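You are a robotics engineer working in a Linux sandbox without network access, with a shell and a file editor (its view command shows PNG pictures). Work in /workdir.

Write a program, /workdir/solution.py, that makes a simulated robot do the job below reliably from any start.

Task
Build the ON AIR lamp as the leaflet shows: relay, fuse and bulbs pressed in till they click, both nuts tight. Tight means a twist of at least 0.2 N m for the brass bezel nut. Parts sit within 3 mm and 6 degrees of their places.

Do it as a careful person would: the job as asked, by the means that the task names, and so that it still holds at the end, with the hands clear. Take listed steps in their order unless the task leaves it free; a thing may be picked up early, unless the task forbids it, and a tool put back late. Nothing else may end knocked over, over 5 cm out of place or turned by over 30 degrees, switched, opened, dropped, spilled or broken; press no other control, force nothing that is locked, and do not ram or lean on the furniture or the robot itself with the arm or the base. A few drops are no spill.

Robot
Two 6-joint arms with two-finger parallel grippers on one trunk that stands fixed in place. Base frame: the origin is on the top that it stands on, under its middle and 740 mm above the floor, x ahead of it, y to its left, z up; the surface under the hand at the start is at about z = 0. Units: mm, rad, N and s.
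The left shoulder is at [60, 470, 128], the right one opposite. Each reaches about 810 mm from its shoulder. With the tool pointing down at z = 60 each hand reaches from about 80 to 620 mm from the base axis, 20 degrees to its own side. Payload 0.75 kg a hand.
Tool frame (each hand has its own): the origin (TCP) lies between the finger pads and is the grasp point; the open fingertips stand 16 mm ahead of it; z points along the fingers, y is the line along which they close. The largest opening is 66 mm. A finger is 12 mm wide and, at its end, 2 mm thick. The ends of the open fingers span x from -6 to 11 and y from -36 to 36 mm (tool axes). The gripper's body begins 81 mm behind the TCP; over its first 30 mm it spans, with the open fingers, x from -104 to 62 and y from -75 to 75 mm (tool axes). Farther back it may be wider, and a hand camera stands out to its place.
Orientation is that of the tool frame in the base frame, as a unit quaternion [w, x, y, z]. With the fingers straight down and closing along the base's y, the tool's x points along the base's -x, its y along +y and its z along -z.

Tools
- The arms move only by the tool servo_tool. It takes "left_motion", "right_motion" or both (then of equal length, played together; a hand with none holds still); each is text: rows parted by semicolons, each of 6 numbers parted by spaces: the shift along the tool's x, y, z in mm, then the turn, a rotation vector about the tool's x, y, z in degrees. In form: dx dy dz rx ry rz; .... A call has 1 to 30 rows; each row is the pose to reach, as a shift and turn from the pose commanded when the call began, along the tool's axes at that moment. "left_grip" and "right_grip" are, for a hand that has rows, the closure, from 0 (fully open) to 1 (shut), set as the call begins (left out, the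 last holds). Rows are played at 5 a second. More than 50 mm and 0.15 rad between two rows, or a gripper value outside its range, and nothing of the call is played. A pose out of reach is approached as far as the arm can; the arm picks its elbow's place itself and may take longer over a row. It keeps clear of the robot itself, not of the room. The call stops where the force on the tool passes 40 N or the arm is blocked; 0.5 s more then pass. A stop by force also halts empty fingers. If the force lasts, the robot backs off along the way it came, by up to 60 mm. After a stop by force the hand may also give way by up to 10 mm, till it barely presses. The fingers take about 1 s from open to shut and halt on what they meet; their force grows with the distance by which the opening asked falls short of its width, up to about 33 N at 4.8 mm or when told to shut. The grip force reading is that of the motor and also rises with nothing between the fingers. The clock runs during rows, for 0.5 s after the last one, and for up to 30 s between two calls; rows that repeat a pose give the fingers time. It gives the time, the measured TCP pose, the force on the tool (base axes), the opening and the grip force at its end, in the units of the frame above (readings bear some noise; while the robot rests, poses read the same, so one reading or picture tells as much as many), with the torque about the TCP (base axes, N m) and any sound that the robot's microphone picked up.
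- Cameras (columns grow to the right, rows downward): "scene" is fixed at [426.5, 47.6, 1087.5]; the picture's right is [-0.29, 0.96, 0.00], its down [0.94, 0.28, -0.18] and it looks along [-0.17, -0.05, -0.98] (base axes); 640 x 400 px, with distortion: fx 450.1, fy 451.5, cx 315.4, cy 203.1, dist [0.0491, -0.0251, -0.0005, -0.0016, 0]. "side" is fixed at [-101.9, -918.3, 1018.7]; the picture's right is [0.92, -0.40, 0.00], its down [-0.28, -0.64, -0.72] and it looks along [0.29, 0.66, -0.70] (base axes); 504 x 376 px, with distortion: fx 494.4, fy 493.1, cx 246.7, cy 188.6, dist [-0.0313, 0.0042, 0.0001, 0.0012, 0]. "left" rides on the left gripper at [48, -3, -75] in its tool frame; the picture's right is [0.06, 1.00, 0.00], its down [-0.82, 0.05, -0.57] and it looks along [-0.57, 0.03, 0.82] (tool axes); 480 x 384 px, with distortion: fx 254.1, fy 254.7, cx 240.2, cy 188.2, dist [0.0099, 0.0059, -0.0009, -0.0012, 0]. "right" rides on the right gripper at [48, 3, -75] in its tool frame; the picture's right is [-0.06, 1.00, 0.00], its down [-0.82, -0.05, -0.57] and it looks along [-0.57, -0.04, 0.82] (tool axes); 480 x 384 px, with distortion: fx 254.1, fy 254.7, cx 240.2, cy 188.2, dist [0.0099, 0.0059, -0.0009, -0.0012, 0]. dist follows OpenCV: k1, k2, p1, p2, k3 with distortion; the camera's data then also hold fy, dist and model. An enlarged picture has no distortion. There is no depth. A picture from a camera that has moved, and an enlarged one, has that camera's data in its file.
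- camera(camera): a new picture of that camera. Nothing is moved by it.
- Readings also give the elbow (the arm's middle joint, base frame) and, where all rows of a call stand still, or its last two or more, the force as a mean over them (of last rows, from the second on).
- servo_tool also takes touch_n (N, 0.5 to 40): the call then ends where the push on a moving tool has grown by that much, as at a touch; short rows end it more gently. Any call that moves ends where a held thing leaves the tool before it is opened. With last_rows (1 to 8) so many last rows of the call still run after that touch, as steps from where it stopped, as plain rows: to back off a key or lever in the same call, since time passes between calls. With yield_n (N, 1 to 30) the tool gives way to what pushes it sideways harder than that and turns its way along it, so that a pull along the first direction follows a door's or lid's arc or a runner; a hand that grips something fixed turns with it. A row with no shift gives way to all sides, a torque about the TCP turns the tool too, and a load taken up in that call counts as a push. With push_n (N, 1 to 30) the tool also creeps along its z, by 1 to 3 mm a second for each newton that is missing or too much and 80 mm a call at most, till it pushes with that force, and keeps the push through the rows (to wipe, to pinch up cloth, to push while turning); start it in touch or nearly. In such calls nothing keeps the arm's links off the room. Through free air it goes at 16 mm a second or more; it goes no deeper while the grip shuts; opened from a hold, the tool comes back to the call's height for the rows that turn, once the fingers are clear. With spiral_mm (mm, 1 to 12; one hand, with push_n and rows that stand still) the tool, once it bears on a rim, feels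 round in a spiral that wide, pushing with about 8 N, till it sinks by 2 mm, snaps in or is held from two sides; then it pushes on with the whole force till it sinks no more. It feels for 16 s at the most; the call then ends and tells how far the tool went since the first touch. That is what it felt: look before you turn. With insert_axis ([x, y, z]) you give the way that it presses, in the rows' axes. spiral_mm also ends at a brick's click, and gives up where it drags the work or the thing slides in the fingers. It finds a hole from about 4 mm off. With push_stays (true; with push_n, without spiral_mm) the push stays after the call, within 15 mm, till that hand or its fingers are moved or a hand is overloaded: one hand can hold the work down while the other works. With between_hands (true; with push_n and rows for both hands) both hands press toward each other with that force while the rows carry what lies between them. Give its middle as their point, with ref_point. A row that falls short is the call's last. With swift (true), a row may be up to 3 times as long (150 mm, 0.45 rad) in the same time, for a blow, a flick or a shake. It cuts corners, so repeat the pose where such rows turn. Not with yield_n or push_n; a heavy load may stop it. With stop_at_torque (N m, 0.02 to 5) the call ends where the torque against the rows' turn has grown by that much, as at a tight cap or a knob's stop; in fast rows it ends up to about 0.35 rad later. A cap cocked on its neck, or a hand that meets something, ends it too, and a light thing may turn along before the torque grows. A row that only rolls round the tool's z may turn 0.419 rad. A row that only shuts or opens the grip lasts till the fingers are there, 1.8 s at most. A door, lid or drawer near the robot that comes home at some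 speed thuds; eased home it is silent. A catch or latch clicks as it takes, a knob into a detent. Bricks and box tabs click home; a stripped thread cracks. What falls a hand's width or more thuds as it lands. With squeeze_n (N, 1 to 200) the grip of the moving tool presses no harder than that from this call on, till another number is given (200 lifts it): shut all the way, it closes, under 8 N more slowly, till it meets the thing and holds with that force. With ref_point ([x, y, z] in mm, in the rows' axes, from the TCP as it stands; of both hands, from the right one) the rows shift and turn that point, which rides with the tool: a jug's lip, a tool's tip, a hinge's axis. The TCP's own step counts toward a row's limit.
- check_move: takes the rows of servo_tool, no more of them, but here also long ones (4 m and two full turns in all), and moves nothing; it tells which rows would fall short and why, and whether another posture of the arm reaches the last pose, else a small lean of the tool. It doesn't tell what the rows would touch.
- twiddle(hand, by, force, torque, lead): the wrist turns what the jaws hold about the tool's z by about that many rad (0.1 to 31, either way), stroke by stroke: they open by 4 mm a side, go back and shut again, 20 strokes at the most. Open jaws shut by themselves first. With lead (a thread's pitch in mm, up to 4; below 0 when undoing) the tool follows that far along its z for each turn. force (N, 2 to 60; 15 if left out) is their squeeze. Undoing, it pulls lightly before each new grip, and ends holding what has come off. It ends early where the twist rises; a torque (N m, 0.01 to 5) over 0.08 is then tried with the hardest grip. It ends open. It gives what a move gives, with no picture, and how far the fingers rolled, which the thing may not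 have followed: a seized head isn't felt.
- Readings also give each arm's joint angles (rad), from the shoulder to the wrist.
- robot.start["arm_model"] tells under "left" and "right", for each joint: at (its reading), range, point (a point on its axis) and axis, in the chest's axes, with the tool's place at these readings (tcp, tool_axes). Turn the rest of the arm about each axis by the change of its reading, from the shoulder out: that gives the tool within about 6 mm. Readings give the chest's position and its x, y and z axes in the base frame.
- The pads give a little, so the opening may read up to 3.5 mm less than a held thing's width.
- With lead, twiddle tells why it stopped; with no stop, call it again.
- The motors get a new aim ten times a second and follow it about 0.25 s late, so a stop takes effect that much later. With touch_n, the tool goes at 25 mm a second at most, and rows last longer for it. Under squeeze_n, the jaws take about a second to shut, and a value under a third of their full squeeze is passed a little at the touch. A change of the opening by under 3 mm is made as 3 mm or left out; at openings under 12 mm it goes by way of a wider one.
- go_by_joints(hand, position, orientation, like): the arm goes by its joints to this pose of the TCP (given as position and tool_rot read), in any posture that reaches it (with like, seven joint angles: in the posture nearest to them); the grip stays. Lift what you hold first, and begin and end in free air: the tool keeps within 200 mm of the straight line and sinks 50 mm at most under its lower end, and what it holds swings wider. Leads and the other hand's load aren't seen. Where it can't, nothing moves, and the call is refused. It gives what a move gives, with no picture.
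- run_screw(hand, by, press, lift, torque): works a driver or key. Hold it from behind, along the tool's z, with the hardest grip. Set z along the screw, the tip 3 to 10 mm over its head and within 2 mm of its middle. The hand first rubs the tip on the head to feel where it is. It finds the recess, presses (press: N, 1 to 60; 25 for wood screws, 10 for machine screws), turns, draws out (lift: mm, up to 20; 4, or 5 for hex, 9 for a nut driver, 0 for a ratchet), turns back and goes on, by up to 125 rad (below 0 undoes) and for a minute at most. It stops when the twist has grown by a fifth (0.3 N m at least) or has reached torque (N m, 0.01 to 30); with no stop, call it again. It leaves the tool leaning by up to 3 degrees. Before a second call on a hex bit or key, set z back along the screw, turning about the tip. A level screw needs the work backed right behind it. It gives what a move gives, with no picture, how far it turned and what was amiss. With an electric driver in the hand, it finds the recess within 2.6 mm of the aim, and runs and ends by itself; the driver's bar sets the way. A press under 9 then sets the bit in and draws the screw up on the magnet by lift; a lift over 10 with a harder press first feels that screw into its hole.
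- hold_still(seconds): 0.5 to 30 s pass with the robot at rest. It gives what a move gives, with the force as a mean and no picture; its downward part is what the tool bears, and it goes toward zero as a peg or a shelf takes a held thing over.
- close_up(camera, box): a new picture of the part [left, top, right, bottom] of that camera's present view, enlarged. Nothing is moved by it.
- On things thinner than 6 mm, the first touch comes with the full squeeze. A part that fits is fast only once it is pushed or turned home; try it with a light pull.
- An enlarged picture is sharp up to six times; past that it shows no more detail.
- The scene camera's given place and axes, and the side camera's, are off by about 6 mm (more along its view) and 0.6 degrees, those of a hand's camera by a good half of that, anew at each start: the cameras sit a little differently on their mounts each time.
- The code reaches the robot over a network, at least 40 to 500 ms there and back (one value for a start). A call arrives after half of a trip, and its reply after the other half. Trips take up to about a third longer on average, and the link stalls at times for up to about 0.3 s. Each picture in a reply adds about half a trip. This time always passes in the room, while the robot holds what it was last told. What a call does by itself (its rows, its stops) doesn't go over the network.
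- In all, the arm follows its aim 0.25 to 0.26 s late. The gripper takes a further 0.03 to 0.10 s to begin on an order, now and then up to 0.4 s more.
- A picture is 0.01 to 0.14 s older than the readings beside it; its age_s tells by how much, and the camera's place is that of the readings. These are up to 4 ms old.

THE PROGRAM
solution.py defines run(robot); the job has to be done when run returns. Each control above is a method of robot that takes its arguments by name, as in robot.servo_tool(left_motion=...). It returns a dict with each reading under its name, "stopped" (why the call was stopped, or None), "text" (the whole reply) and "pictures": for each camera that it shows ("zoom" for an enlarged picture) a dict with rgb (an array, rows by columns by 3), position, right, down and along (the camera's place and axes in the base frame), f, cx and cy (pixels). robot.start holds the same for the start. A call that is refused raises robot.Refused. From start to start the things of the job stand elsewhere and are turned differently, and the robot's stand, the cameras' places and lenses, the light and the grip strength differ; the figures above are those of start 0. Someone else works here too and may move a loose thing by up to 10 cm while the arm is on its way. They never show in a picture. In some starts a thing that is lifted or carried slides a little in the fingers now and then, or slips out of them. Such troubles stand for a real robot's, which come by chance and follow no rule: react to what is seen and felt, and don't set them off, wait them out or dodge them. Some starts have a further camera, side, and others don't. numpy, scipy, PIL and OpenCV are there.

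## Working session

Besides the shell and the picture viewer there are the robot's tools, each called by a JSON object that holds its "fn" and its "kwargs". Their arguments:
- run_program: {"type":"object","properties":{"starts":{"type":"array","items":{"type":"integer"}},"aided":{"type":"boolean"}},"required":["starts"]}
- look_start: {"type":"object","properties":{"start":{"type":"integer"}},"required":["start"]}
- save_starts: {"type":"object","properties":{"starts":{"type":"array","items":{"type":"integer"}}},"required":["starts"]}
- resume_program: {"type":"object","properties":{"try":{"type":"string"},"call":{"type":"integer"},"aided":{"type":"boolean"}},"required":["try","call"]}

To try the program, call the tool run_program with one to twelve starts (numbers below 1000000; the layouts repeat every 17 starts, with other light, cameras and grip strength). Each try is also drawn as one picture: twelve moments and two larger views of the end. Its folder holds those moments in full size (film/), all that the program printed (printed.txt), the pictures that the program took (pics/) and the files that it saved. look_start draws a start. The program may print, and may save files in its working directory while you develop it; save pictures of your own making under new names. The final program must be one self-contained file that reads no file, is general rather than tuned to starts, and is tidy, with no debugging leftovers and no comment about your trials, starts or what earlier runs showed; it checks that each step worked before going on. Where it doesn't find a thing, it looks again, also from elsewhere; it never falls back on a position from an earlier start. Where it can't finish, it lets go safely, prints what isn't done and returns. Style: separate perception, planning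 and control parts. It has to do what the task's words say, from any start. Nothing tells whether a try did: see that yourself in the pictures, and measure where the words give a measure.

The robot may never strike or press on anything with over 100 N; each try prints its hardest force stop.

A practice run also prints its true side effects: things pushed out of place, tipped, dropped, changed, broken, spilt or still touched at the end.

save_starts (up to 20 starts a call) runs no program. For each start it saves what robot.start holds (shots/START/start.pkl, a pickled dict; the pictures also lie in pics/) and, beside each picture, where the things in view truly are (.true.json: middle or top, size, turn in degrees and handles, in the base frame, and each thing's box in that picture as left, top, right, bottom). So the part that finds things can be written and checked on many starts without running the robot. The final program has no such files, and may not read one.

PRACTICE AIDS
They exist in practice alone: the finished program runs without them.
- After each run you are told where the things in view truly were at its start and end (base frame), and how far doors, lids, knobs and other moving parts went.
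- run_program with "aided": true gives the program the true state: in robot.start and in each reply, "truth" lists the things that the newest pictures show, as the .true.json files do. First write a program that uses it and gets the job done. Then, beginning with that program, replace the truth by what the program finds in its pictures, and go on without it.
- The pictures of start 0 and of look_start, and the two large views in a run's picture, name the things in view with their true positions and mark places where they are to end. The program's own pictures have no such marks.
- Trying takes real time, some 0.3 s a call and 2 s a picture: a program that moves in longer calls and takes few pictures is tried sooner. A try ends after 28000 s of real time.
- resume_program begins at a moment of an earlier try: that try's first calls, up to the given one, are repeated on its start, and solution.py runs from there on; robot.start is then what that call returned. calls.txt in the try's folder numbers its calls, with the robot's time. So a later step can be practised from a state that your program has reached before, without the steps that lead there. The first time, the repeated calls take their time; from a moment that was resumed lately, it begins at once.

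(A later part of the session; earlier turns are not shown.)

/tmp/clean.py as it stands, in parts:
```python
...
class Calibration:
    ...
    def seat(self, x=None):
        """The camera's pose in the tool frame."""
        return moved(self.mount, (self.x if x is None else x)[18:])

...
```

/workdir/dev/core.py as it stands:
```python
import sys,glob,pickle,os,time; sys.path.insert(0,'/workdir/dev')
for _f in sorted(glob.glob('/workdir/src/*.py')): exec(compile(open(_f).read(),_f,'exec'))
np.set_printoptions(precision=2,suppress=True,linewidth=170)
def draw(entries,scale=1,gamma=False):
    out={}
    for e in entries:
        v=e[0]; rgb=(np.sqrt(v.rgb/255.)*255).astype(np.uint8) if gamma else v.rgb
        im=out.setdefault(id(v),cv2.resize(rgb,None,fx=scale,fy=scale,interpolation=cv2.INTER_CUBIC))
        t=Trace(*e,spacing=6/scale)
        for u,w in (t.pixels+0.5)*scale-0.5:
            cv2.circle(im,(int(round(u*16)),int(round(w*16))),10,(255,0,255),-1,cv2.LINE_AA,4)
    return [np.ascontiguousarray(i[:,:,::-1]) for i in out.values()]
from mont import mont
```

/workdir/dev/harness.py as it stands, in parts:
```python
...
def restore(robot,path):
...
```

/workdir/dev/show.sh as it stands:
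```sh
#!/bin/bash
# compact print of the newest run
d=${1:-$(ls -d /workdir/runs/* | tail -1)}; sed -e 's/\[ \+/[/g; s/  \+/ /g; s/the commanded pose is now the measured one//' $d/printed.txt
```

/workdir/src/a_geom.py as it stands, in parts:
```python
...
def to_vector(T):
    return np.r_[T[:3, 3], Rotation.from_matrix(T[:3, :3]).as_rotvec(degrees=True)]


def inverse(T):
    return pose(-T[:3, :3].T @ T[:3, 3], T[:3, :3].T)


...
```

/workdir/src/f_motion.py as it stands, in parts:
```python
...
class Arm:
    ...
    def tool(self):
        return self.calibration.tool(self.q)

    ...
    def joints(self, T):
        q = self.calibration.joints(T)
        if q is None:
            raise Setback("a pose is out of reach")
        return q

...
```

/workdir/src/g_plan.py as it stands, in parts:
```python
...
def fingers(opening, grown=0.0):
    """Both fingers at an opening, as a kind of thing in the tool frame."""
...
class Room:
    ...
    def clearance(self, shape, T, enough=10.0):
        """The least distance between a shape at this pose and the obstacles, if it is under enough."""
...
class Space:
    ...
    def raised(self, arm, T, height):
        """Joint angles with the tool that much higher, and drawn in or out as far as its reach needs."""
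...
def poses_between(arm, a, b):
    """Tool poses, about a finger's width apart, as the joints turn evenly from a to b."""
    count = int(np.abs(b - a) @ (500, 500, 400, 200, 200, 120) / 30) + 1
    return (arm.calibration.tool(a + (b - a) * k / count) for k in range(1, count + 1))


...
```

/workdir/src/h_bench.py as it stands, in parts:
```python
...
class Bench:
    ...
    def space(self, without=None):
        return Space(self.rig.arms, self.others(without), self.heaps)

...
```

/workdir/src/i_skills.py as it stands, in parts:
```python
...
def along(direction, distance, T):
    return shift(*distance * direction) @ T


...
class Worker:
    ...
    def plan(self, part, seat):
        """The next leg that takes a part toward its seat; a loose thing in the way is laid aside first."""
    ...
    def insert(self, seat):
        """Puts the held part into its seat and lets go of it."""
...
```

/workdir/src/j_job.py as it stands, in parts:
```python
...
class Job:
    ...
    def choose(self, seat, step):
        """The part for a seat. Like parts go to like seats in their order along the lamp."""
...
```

View /tmp/m.png

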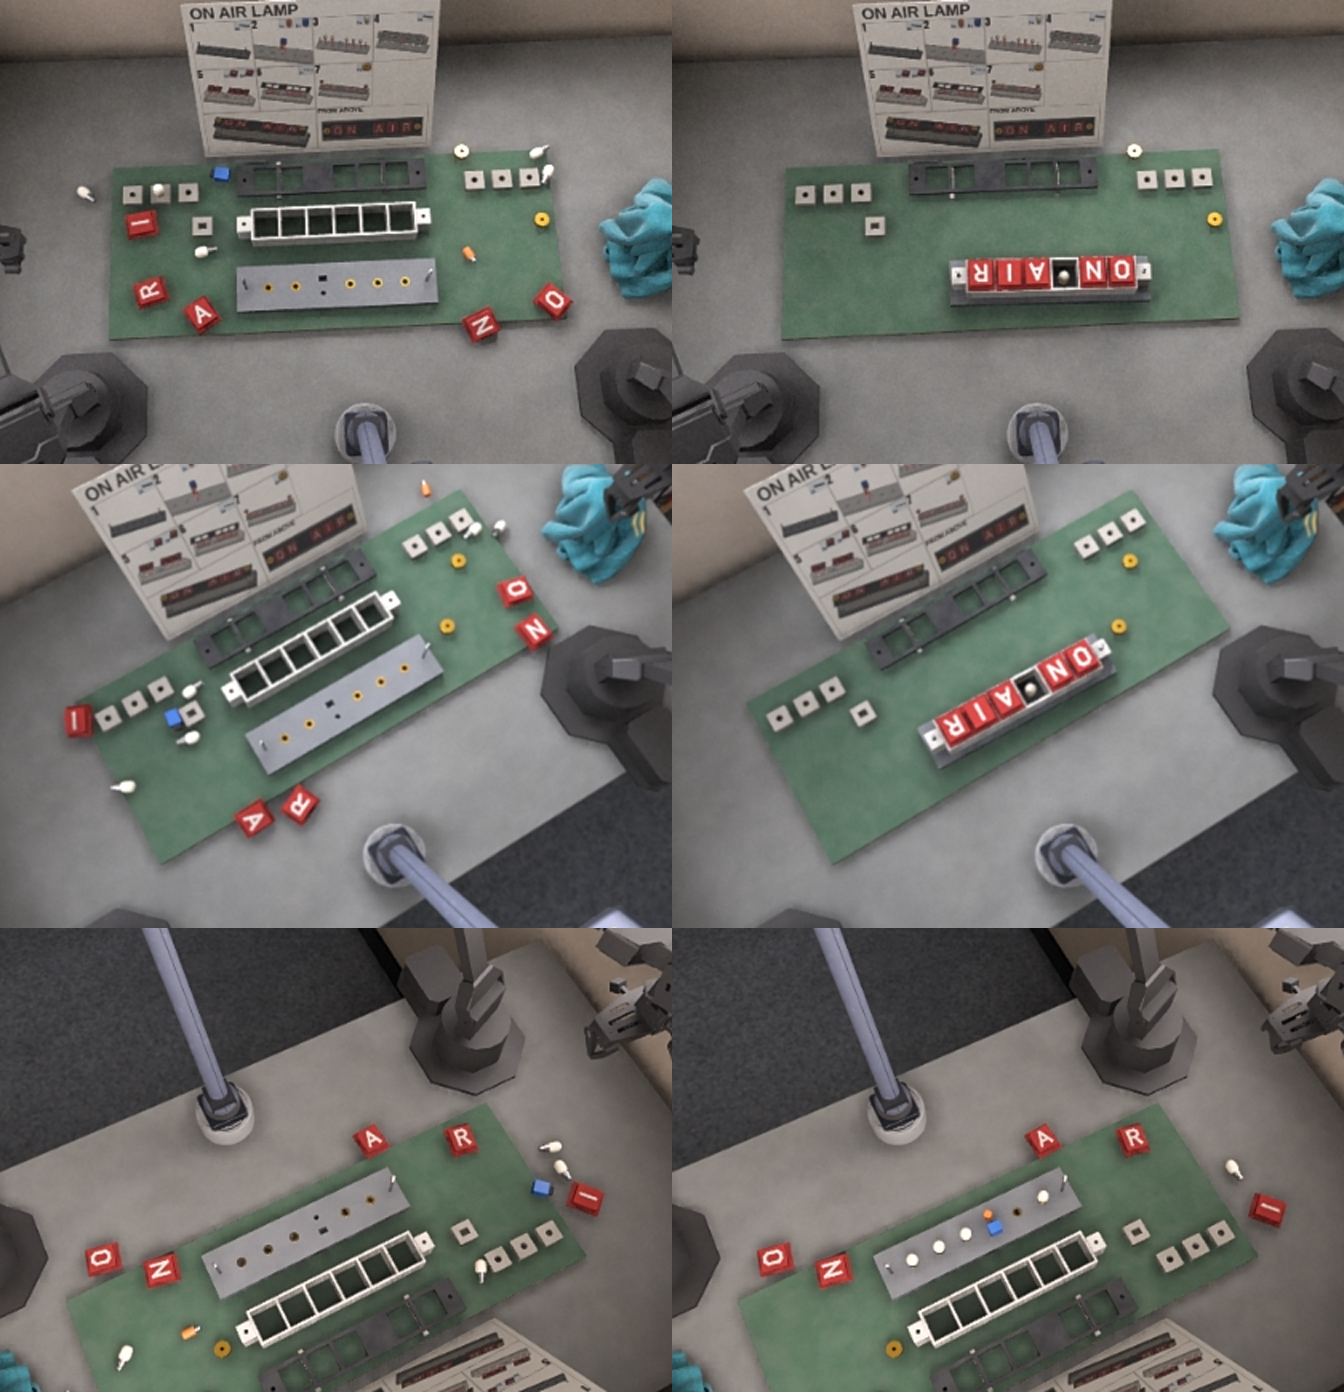

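```bash
cd /workdir; bash dev/show.sh runs/032_start12 | grep -B14 -A3 "passed its limit at" | grep -v "^ cal" | cut -c1-190 | head -75; echo; bash dev/show.sh runs/032_start16 | grep -B10 -A1 -m1 "passed its limit at" | cut -c1-190; grep -E "^(10[0-9]|36[0-9]|37[0-9]|38[0-3]|39[0-9]|40[0-2]) " runs/032_start12/calls.txt | tr '\n' ';'
```

```text
 frame bezel 0.99 [0.71 -0.05 -1.74 0.03 -0.04 0.01]
 survey: gr[110,,,0] be[204,,,0] N[,-83,-248] O[,-46,-376] A[-41,237] I[129,344] R[,,3,326] re[219,199] fu[,,50,-237] nu[,104,-374] nu[,248,-244] bu[,233,-379] bu[200,452] bu[,197,-397] bu[1
 plan relay: left lean 90A w21.6 gap 7 G[-24. 0. 10.5] cost 0.0+0.7+0.0 stopover [-136. 191. 8.]
 #1 examine relay score 0.94 moved [-0.1 -0.1 0.1] [-1. 1.4 -0.5] cal 0.2/0.11(0.93,153)
 plan relay: left lean 90A w21.6 gap 7 G[-24. 0. 9.] cost 0.0+0.6+0.0 stopover [-136. 191. 8.]
 #2 hover relay score 0.92 moved [-0. 0. -0.] [0.3 -0.4 0. ] cal 0.6/0.08(0.88,217)
 grasp off [0.25 -0.57 -0.19] closed 20.9 21.6
 #3 in hand relay score 0.98 moved [0.1 0.1 0.1] [0.1 -0.2 -0.1] cal 0.3/0.12(0.98,84)
 #4 in hand relay score 1.00 moved [-0.1 -0. 0.1] [0. -0.3 0. ] cal 0.8/0.09(0.95,39)
 plan relay: left lean 45A w21.6 gap 1.5 G[-16.4 0. 30.4] cost 2.1+0.7+0.9 
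 #5 examine relay score 0.95 moved [0.2 0.4 0.2] [89.6 155.5 -0.2] cal 0.3/0.12(0.97,158)
 plan relay: left lean 45A w21.6 gap 1.5 G[-16.4 0. 30.4] cost 2.2+0.7+0.9 
 #6 hover relay score 0.78 moved [-0.3 0.2 0.2] [-0.5 0.2 0.7] cal 0.7/0.22(1.00,45)
 [238 servo_tool] stopped in row 5 (left hand): the force on the tool passed its limit at 42 N (the readings are from after the stop);  
 resume True [-0.32 0.25 0.03]
Setback: the arm was stopped: stopped in row 5 (left hand): the force on the tool passed its limit at 42 N (the readings are from after the stop); .
ck 112 frame base 0.98 [0.03 0.02 0.63 -0.04 -0.56 -0.01]
 frame grid 1.0 [0.05 -0.02 -0.06 0. -0.01 -0. ]
 frame bezel 0.99 [0.31 -0.03 -0.71 -0.17 -0. -0.07]
--
 height 0.59 
ck 334 SEAT bulb [0. 120.] t=634
 plan bulb: left lean 45A w18.1 gap 7 G[-15. 0. 29.] cost 0.3+1.1+0.2 
 #32 examine bulb score 0.85 moved [-0.3 0.3 0.4] [0.3 -0.3 1.4] cal 0.6/0.14(1.00,123)
 plan bulb: left lean 45A w18.1 gap 7 G[-15. 0. 29.] cost 0.3+1.1+0.2 
 #33 hover bulb score 0.64 moved [0.2 -0.2 0.3] [-0.5 0.4 -0.6] cal 0.5/0.07(0.95,164)
 grasp off [-0.05 0.53 -0.21] closed 16.3 18.1
 #34 in hand bulb score 0.88 moved [-0.4 0. -0.2] [-0. 0.3 -0. ] cal 0.7/0.06(0.96,113)
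 #35 in hand bulb score 0.83 moved [0.1 0. -0.1] [-0. -0.4 -0. ] cal 0.4/0.09(0.95,134)
 seat [-0.28 0.05] 0.97 220
 lined up 0.25 8 sunk 2.42 [-0.24 0.44] [-0.4 1.7 2.7]
 push 12 [0.2 -0.39 1.57] [0.2 -3.6 13.9]
 push 18 [0.5 -0.52 1.34] [-1.4 -0.4 24.2]
 push 24 [0.71 -0.72 1.16] [-3.8 4.6 29.4]
 [708 servo_tool] stopped in row 5 (left hand): the force on the tool passed its limit at 44 N (the readings are from after the stop);  
 resume True [0.01 0.06 -0.01]
 push 30 [0.54 -0.63 1.42] [0.2 -1.1 1.2]
 #36 in hand bulb score 0.88 moved [0. 0. -0.] [-0. 0.2 -0. ] 
 inserted [0.6 -0.58 1.55] 0.94 [-0.2 -2.1 0. ]
 seat [0.07 -0.01] 0.98 480
 #37 inspect bulb score 0.85 moved [0.1 -0.1 1.6] [-0.2 -0.2 0. ] cal 0.1/0.12(0.95,330)
 height 1.65 silent
 [726 servo_tool] stopped in row 4 (left hand): the force on the tool passed its limit at 46 N (the readings are from after the stop);  
 resume True [0.02 -0.03 -0.13]
Setback: the arm was stopped: stopped in row 4 (left hand): the force on the tool passed its limit at 46 N (the readings are from after the stop); .
ck 389 frame base 0.86 [2.81 -36.63 0.59 -0.1 -0.61 -0.44]
 LAMP MOVED [2.81 -36.63 0. 0. 0. -0.43]
 frame grid 1.0 [0.06 -0.47 -0.02 0.1 -0.03 0.04]
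 frame bezel 0.99 [0.08 -0.53 -0.15 -0.26 -0.01 -0.09]
 survey: gr[110,,,0] be[204,,-1] N[,-83,-248] O[,-46,-376] A[-41,237] I[129,344] R[,,3,326] nu[,104,-374] nu[,248,-244] bu[,4,83] bu[,196,-399]
SEAT bulb [0. 120.] t=737
 seat [0.11 -0.21] 0.97 483
 #38 inspect bulb score 0.86 moved [0. -0.1 1.6] [-0.4 0.1 0. ] cal 0.3/0.07(0.93,326)
 height 1.66 silent
 [751 servo_tool] stopped in row 4 (left hand): the force on the tool passed its limit at 45 N (the readings are from after the stop);  
 resume True [-0.17 0.07 0.07]
Setback: the arm was stopped: stopped in row 4 (left hand): the force on the tool passed its limit at 45 N (the readings are from after the stop); .
ck 407 frame base 0.85 [2.65 -35.52 0.79 0.01 -0.6 -0.63]
 LAMP MOVED [2.79 -35.51 0. 0. 0. -0.63]
 frame grid 1.0 [0.05 -0.5 -0.02 0.02 -0.02 0.01]

 seat [-0.18 0.07] 0.99 323
 #33 inspect bulb score 0.90 moved [0.1 0.1 0.5] [-0.1 -0.2 0. ] cal 0.4/0.06(0.99,376)
 height 0.52 
ck 321 SEAT bulb [0. 120.] t=689
 plan bulb: left lean 45A w18.1 gap 7 G[-16.7 0. 29.2] cost 0.3+1.0+0.3 
 #34 examine bulb score 0.85 moved [-0. -0.2 0.5] [-0.1 -0. -1.8] cal 0.3/0.13(1.00,58)
 plan bulb: left lean 45A w18.1 gap 7 G[-16.7 0. 29.2] cost 0.3+1.0+0.3 
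 #35 hover bulb score 0.71 moved [0. -0. -0.2] [0.6 -0.4 -0.3] cal 0.1/0.08(0.90,124)
 grasp off [0.17 -0.29 0.13] closed 16.5 18.1
 #36 in hand bulb score 0.90 moved [0. 0.1 0. ] [-0. 0.4 -0. ] cal 0.5/0.13(0.91,137)
 [734 servo_tool] stopped in row 24 (left hand): the force on the tool passed its limit at 40 N (the readings are from after the stop);  
 resume True [0.02 0.2 -0.13]
100 226.3 s servo_tool;101 231.1 s servo_tool;102 232.2 s hold_still;103 232.3 s camera;104 234.0 s servo_tool;105 234.9 s servo_tool;106 235.7 s servo_tool;107 236.5 s servo_tool;108 238.0 s servo_tool;109 238.9 s go_by_joints;360 693.6 s servo_tool;361 694.4 s servo_tool;362 695.1 s servo_tool;363 695.9 s servo_tool;364 696.7 s servo_tool;365 697.5 s servo_tool;366 698.3 s servo_tool;367 699.1 s servo_tool;368 699.9 s servo_tool;369 701.5 s servo_tool;370 703.1 s servo_tool;371 704.7 s servo_tool;372 706.2 s servo_tool;373 707.6 s servo_tool;374 708.4 s go_by_joints;375 709.5 s hold_still;376 709.6 s camera;377 710.7 s servo_tool;378 712.1 s servo_tool;379 713.9 s servo_tool;380 719.8 s servo_tool;381 720.9 s hold_still;382 721.0 s camera;383 723.6 s servo_tool;390 736.6 s servo_tool;391 736.7 s camera;392 736.9 s close_up;393 737.0 s close_up;394 737.1 s close_up;395 737.3 s close_up;396 737.4 s close_up;397 737.5 s close_up;398 744.6 s servo_tool;399 745.7 s hold_still;400 745.8 s camera;401 748.4 s servo_tool;402 749.6 s servo_tool;
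```

```bash
cd /workdir; bash dev/show.sh runs/032_start12 | grep -A26 "SEAT bulb \[0. -120" | cut -c1-170; for r in runs/03[02]_*; do echo "$r: $(bash dev/show.sh $r | grep -E '^ push|height|SEAT' | awk '/SEAT/{if(l!="")printf "%s ",l; l=""} /push/{l=$2} /silent/{l=l"s"} END{print ""}')"; done
```

```text
SEAT bulb [0. -120.] t=762
 plan bulb: right lean 45B w18.1 gap 4 G[20.7 0. 29.2] cost 0.7+1.0+0.3 
 #39 examine bulb score 0.87 moved [-1.1 -0.1 1.5] [-3.5 -7.1 -0.2] cal 1.0/0.27(1.00,173)
 plan bulb: right lean 45A w18.1 gap 4 G[-16.7 0. 27.7] cost 0.4+1.0+0.2 
 #40 hover bulb score 0.87 moved [-0. 0.1 0.2] [0.2 0.3 -0.4] cal 0.6/0.14(0.97,238)
 grasp off [-0.5 0.25 0.06] closed 16.3 18.1
 #41 in hand bulb score 0.88 moved [0.1 0.1 0. ] [0. 0.4 0. ] cal 0.2/0.05(0.99,206)
 #42 in hand bulb score 0.91 moved [-0. -0.1 -0.1] [-0. -0.3 -0. ] cal 0.3/0.22(0.97,144)
 seat [0.07 -0.07] 0.98 232
 lined up 0.33 2 sunk 1.42 [0.44 -0.23] [0.6 -0.3 4.3]
 push 7 [0.11 -0.09 4.42] [1.2 -0.7 3.5]
 push 12 [0.21 0.1 1.61] [1.7 2.7 11.7]
 [822 servo_tool] heard: snap 
 push 18 [0.2 0.74 0.67] [-1.2 0.6 21.8]
 inserted [0.2 0.74 0.67] 1.25 [-1.2 0.6 21.8]
 seat [0.07 -0.1 ] 0.97 483
 #43 inspect bulb score 0.89 moved [0.1 -0. 0.4] [-0.1 -0.5 0. ] cal 0.2/0.10(0.98,351)
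 height 0.42 
ck 451 SEAT bulb [0. 120.] t=834
 seat [-0.06 -0.15] 0.98 265
 #44 inspect bulb score 0.92 moved [-0. 0.1 1.1] [0.2 0. 0. ] cal 0.2/0.15(0.99,270)
 height 1.14 
ck 454 SEAT grid [0. 0.] t=838
 plan grid: left lean 25B w58 gap 7 G[14.7 0. 27.2] cost 0.0+0.3+0.0 
 #45 examine grid score 0.99 moved [0. 0.1 -0.6] [-0.4 0.3 -0.1] cal 0.5/0.07(0.94,226)
 plan grid: left lean 25B w58 gap 7 G[14.7 0. 27.2] cost 0.0+0.3+0.0 
 #46 hover grid score 0.99 moved [0. -0. 0.2] [0. -0. -0.] cal 0.5/0.08(0.92,313)
runs/030_start1: 24 
runs/030_start10: 24 18 18 18 18 18 24 
runs/030_start11: 24 18 24 18 18 18 18 
runs/030_start13: 24 30 18 18 24 18 
runs/030_start3: 18 18 18 18 18 18 18 
runs/030_start7: 24 18 18 18 18 18 18 
runs/032_start0: 24 18 18 18 18 18 
runs/032_start12: 24 24 18 18 18 30s s 18 
runs/032_start15: 24 12 24 30 18 18 18 12 18 
runs/032_start16: 24 24 18 18 18 24 18 
runs/032_start5: 24 18 18 18 18 18 18 
runs/032_start8: 24 
```

```bash
cd /workdir; cat > /tmp/t8.py <<'E'
import sys; sys.path.insert(0,'/workdir/dev')
from harness import *
class R: start=None; Refused=Exception
job=restore(R,'032_start16/ck0321.pkl')
b=job.bench; w=job.worker; step=job.open_seats[1]; seat=step[0]
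part=job.choose(seat,step); print(seat.T[:2,3],part.middle)
take,put,last=w.plan(part,seat)
arm=take.arm
print('take',to_vector(take.tool),np.degrees(arm.joints(take.tool)))
print('put',to_vector(put.tool),put.tool[:3,2],np.degrees(arm.joints(put.tool)))
held=part.at(inverse(take.hold.G))
sp=b.space(part)
arm.q=sp.raised(arm,along(UP,18,take.tool),27)[0]; arm.width=16.5
q=sp.raised(arm,put.tool,25)[0]
way=sp.way(arm,q,held); print(np.degrees(way).round())
stops=[arm.q]+way
for a,bb in zip(stops,stops[1:]):
    print('leg')
    for T in poses_between(arm,a,bb):
        c=[room.clearance(shape,at,40) for shape,at in [(fingers(16).shape,T),(PALM,T),(held.shape,T@held.T)] for room in (sp.room,)]
        print(T[:3,3].round(),np.round(c,1))
E
python /tmp/t8.py; ls runs/032_start16/pics | awk -F_ '$1>=350 && $1<=385' | grep png | tr '\n' ' '
```

```text
[  0. 120.] [ 64.74 385.25  19.1 ]
   plan bulb: left lean 45A w18.1 gap 7 G[-16.7   0.   29.2] cost 0.3+1.0+0.3 
take [ 62.17 380.13  28.12 -73.85 119.53  29.22] [ 53.55  17.23 120.77 -42.08  72.19 139.85]
put [   2.29  128.54   50.51   85.39 -111.28   35.37] [-0.18 -0.68 -0.71] [ 48.15  17.3  115.8   64.98  42.1   71.46]
[[ 54.   7. 116. -40.  84. 130.]
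 [ 48.  10. 112.  55.  47.  85.]
 [ 48.  14. 115.  61.  44.  77.]]
leg
[ 63. 380.  85.] [40 40 40]
[ 63. 380.  98.] [40 40 40]
[ 62. 380. 110.] [40 40 40]
leg
[ 54. 373. 100.] [40 40 40]
[ 45. 364.  91.] [40 40 40]
[ 37. 355.  83.] [40 40 40]
[ 29. 345.  76.] [40 40 40]
[ 21. 334.  70.] [40 40 40]
[ 13. 323.  65.] [40 40 40]
[  6. 311.  61.] [40 40 40]
[ -0. 298.  59.] [40 40 40]
[ -6. 285.  57.] [40 40 40]
[-11. 272.  57.] [40.  30.3 40. ]
[-15. 259.  57.] [37.5 32.5 40. ]
[-19. 245.  58.] [34.1 38.9 40. ]
[-21. 232.  61.] [31.7 40.  39.8]
[-23. 219.  64.] [27.4 40.  29.4]
[-23. 206.  68.] [22.8 40.  23.6]
[-22. 193.  72.] [14.  40.  17.2]
[-21. 181.  78.] [ 5.  40.  14.6]
[-18. 169.  83.] [-0.9 40.   9.7]
[-14. 158.  90.] [-4.8 40.   6.7]
[-10. 147.  96.] [ 4.9 40.   9.9]
[ -4. 137. 103.] [14.8 40.  17.2]
[  2. 129. 110.] [22.8 40.  25.1]
leg
[  2. 128. 101.] [16.7 40.  25.5]
[  2. 128.  93.] [10.5 40.  25.6]
[  2. 128.  84.] [ 3.9 40.  25.5]
[  2. 129.  76.] [-1.  34.7 17. ]
352_right.png 365_right.png 369_left.png 374_left.png 377_left.png 383_left.png 
```

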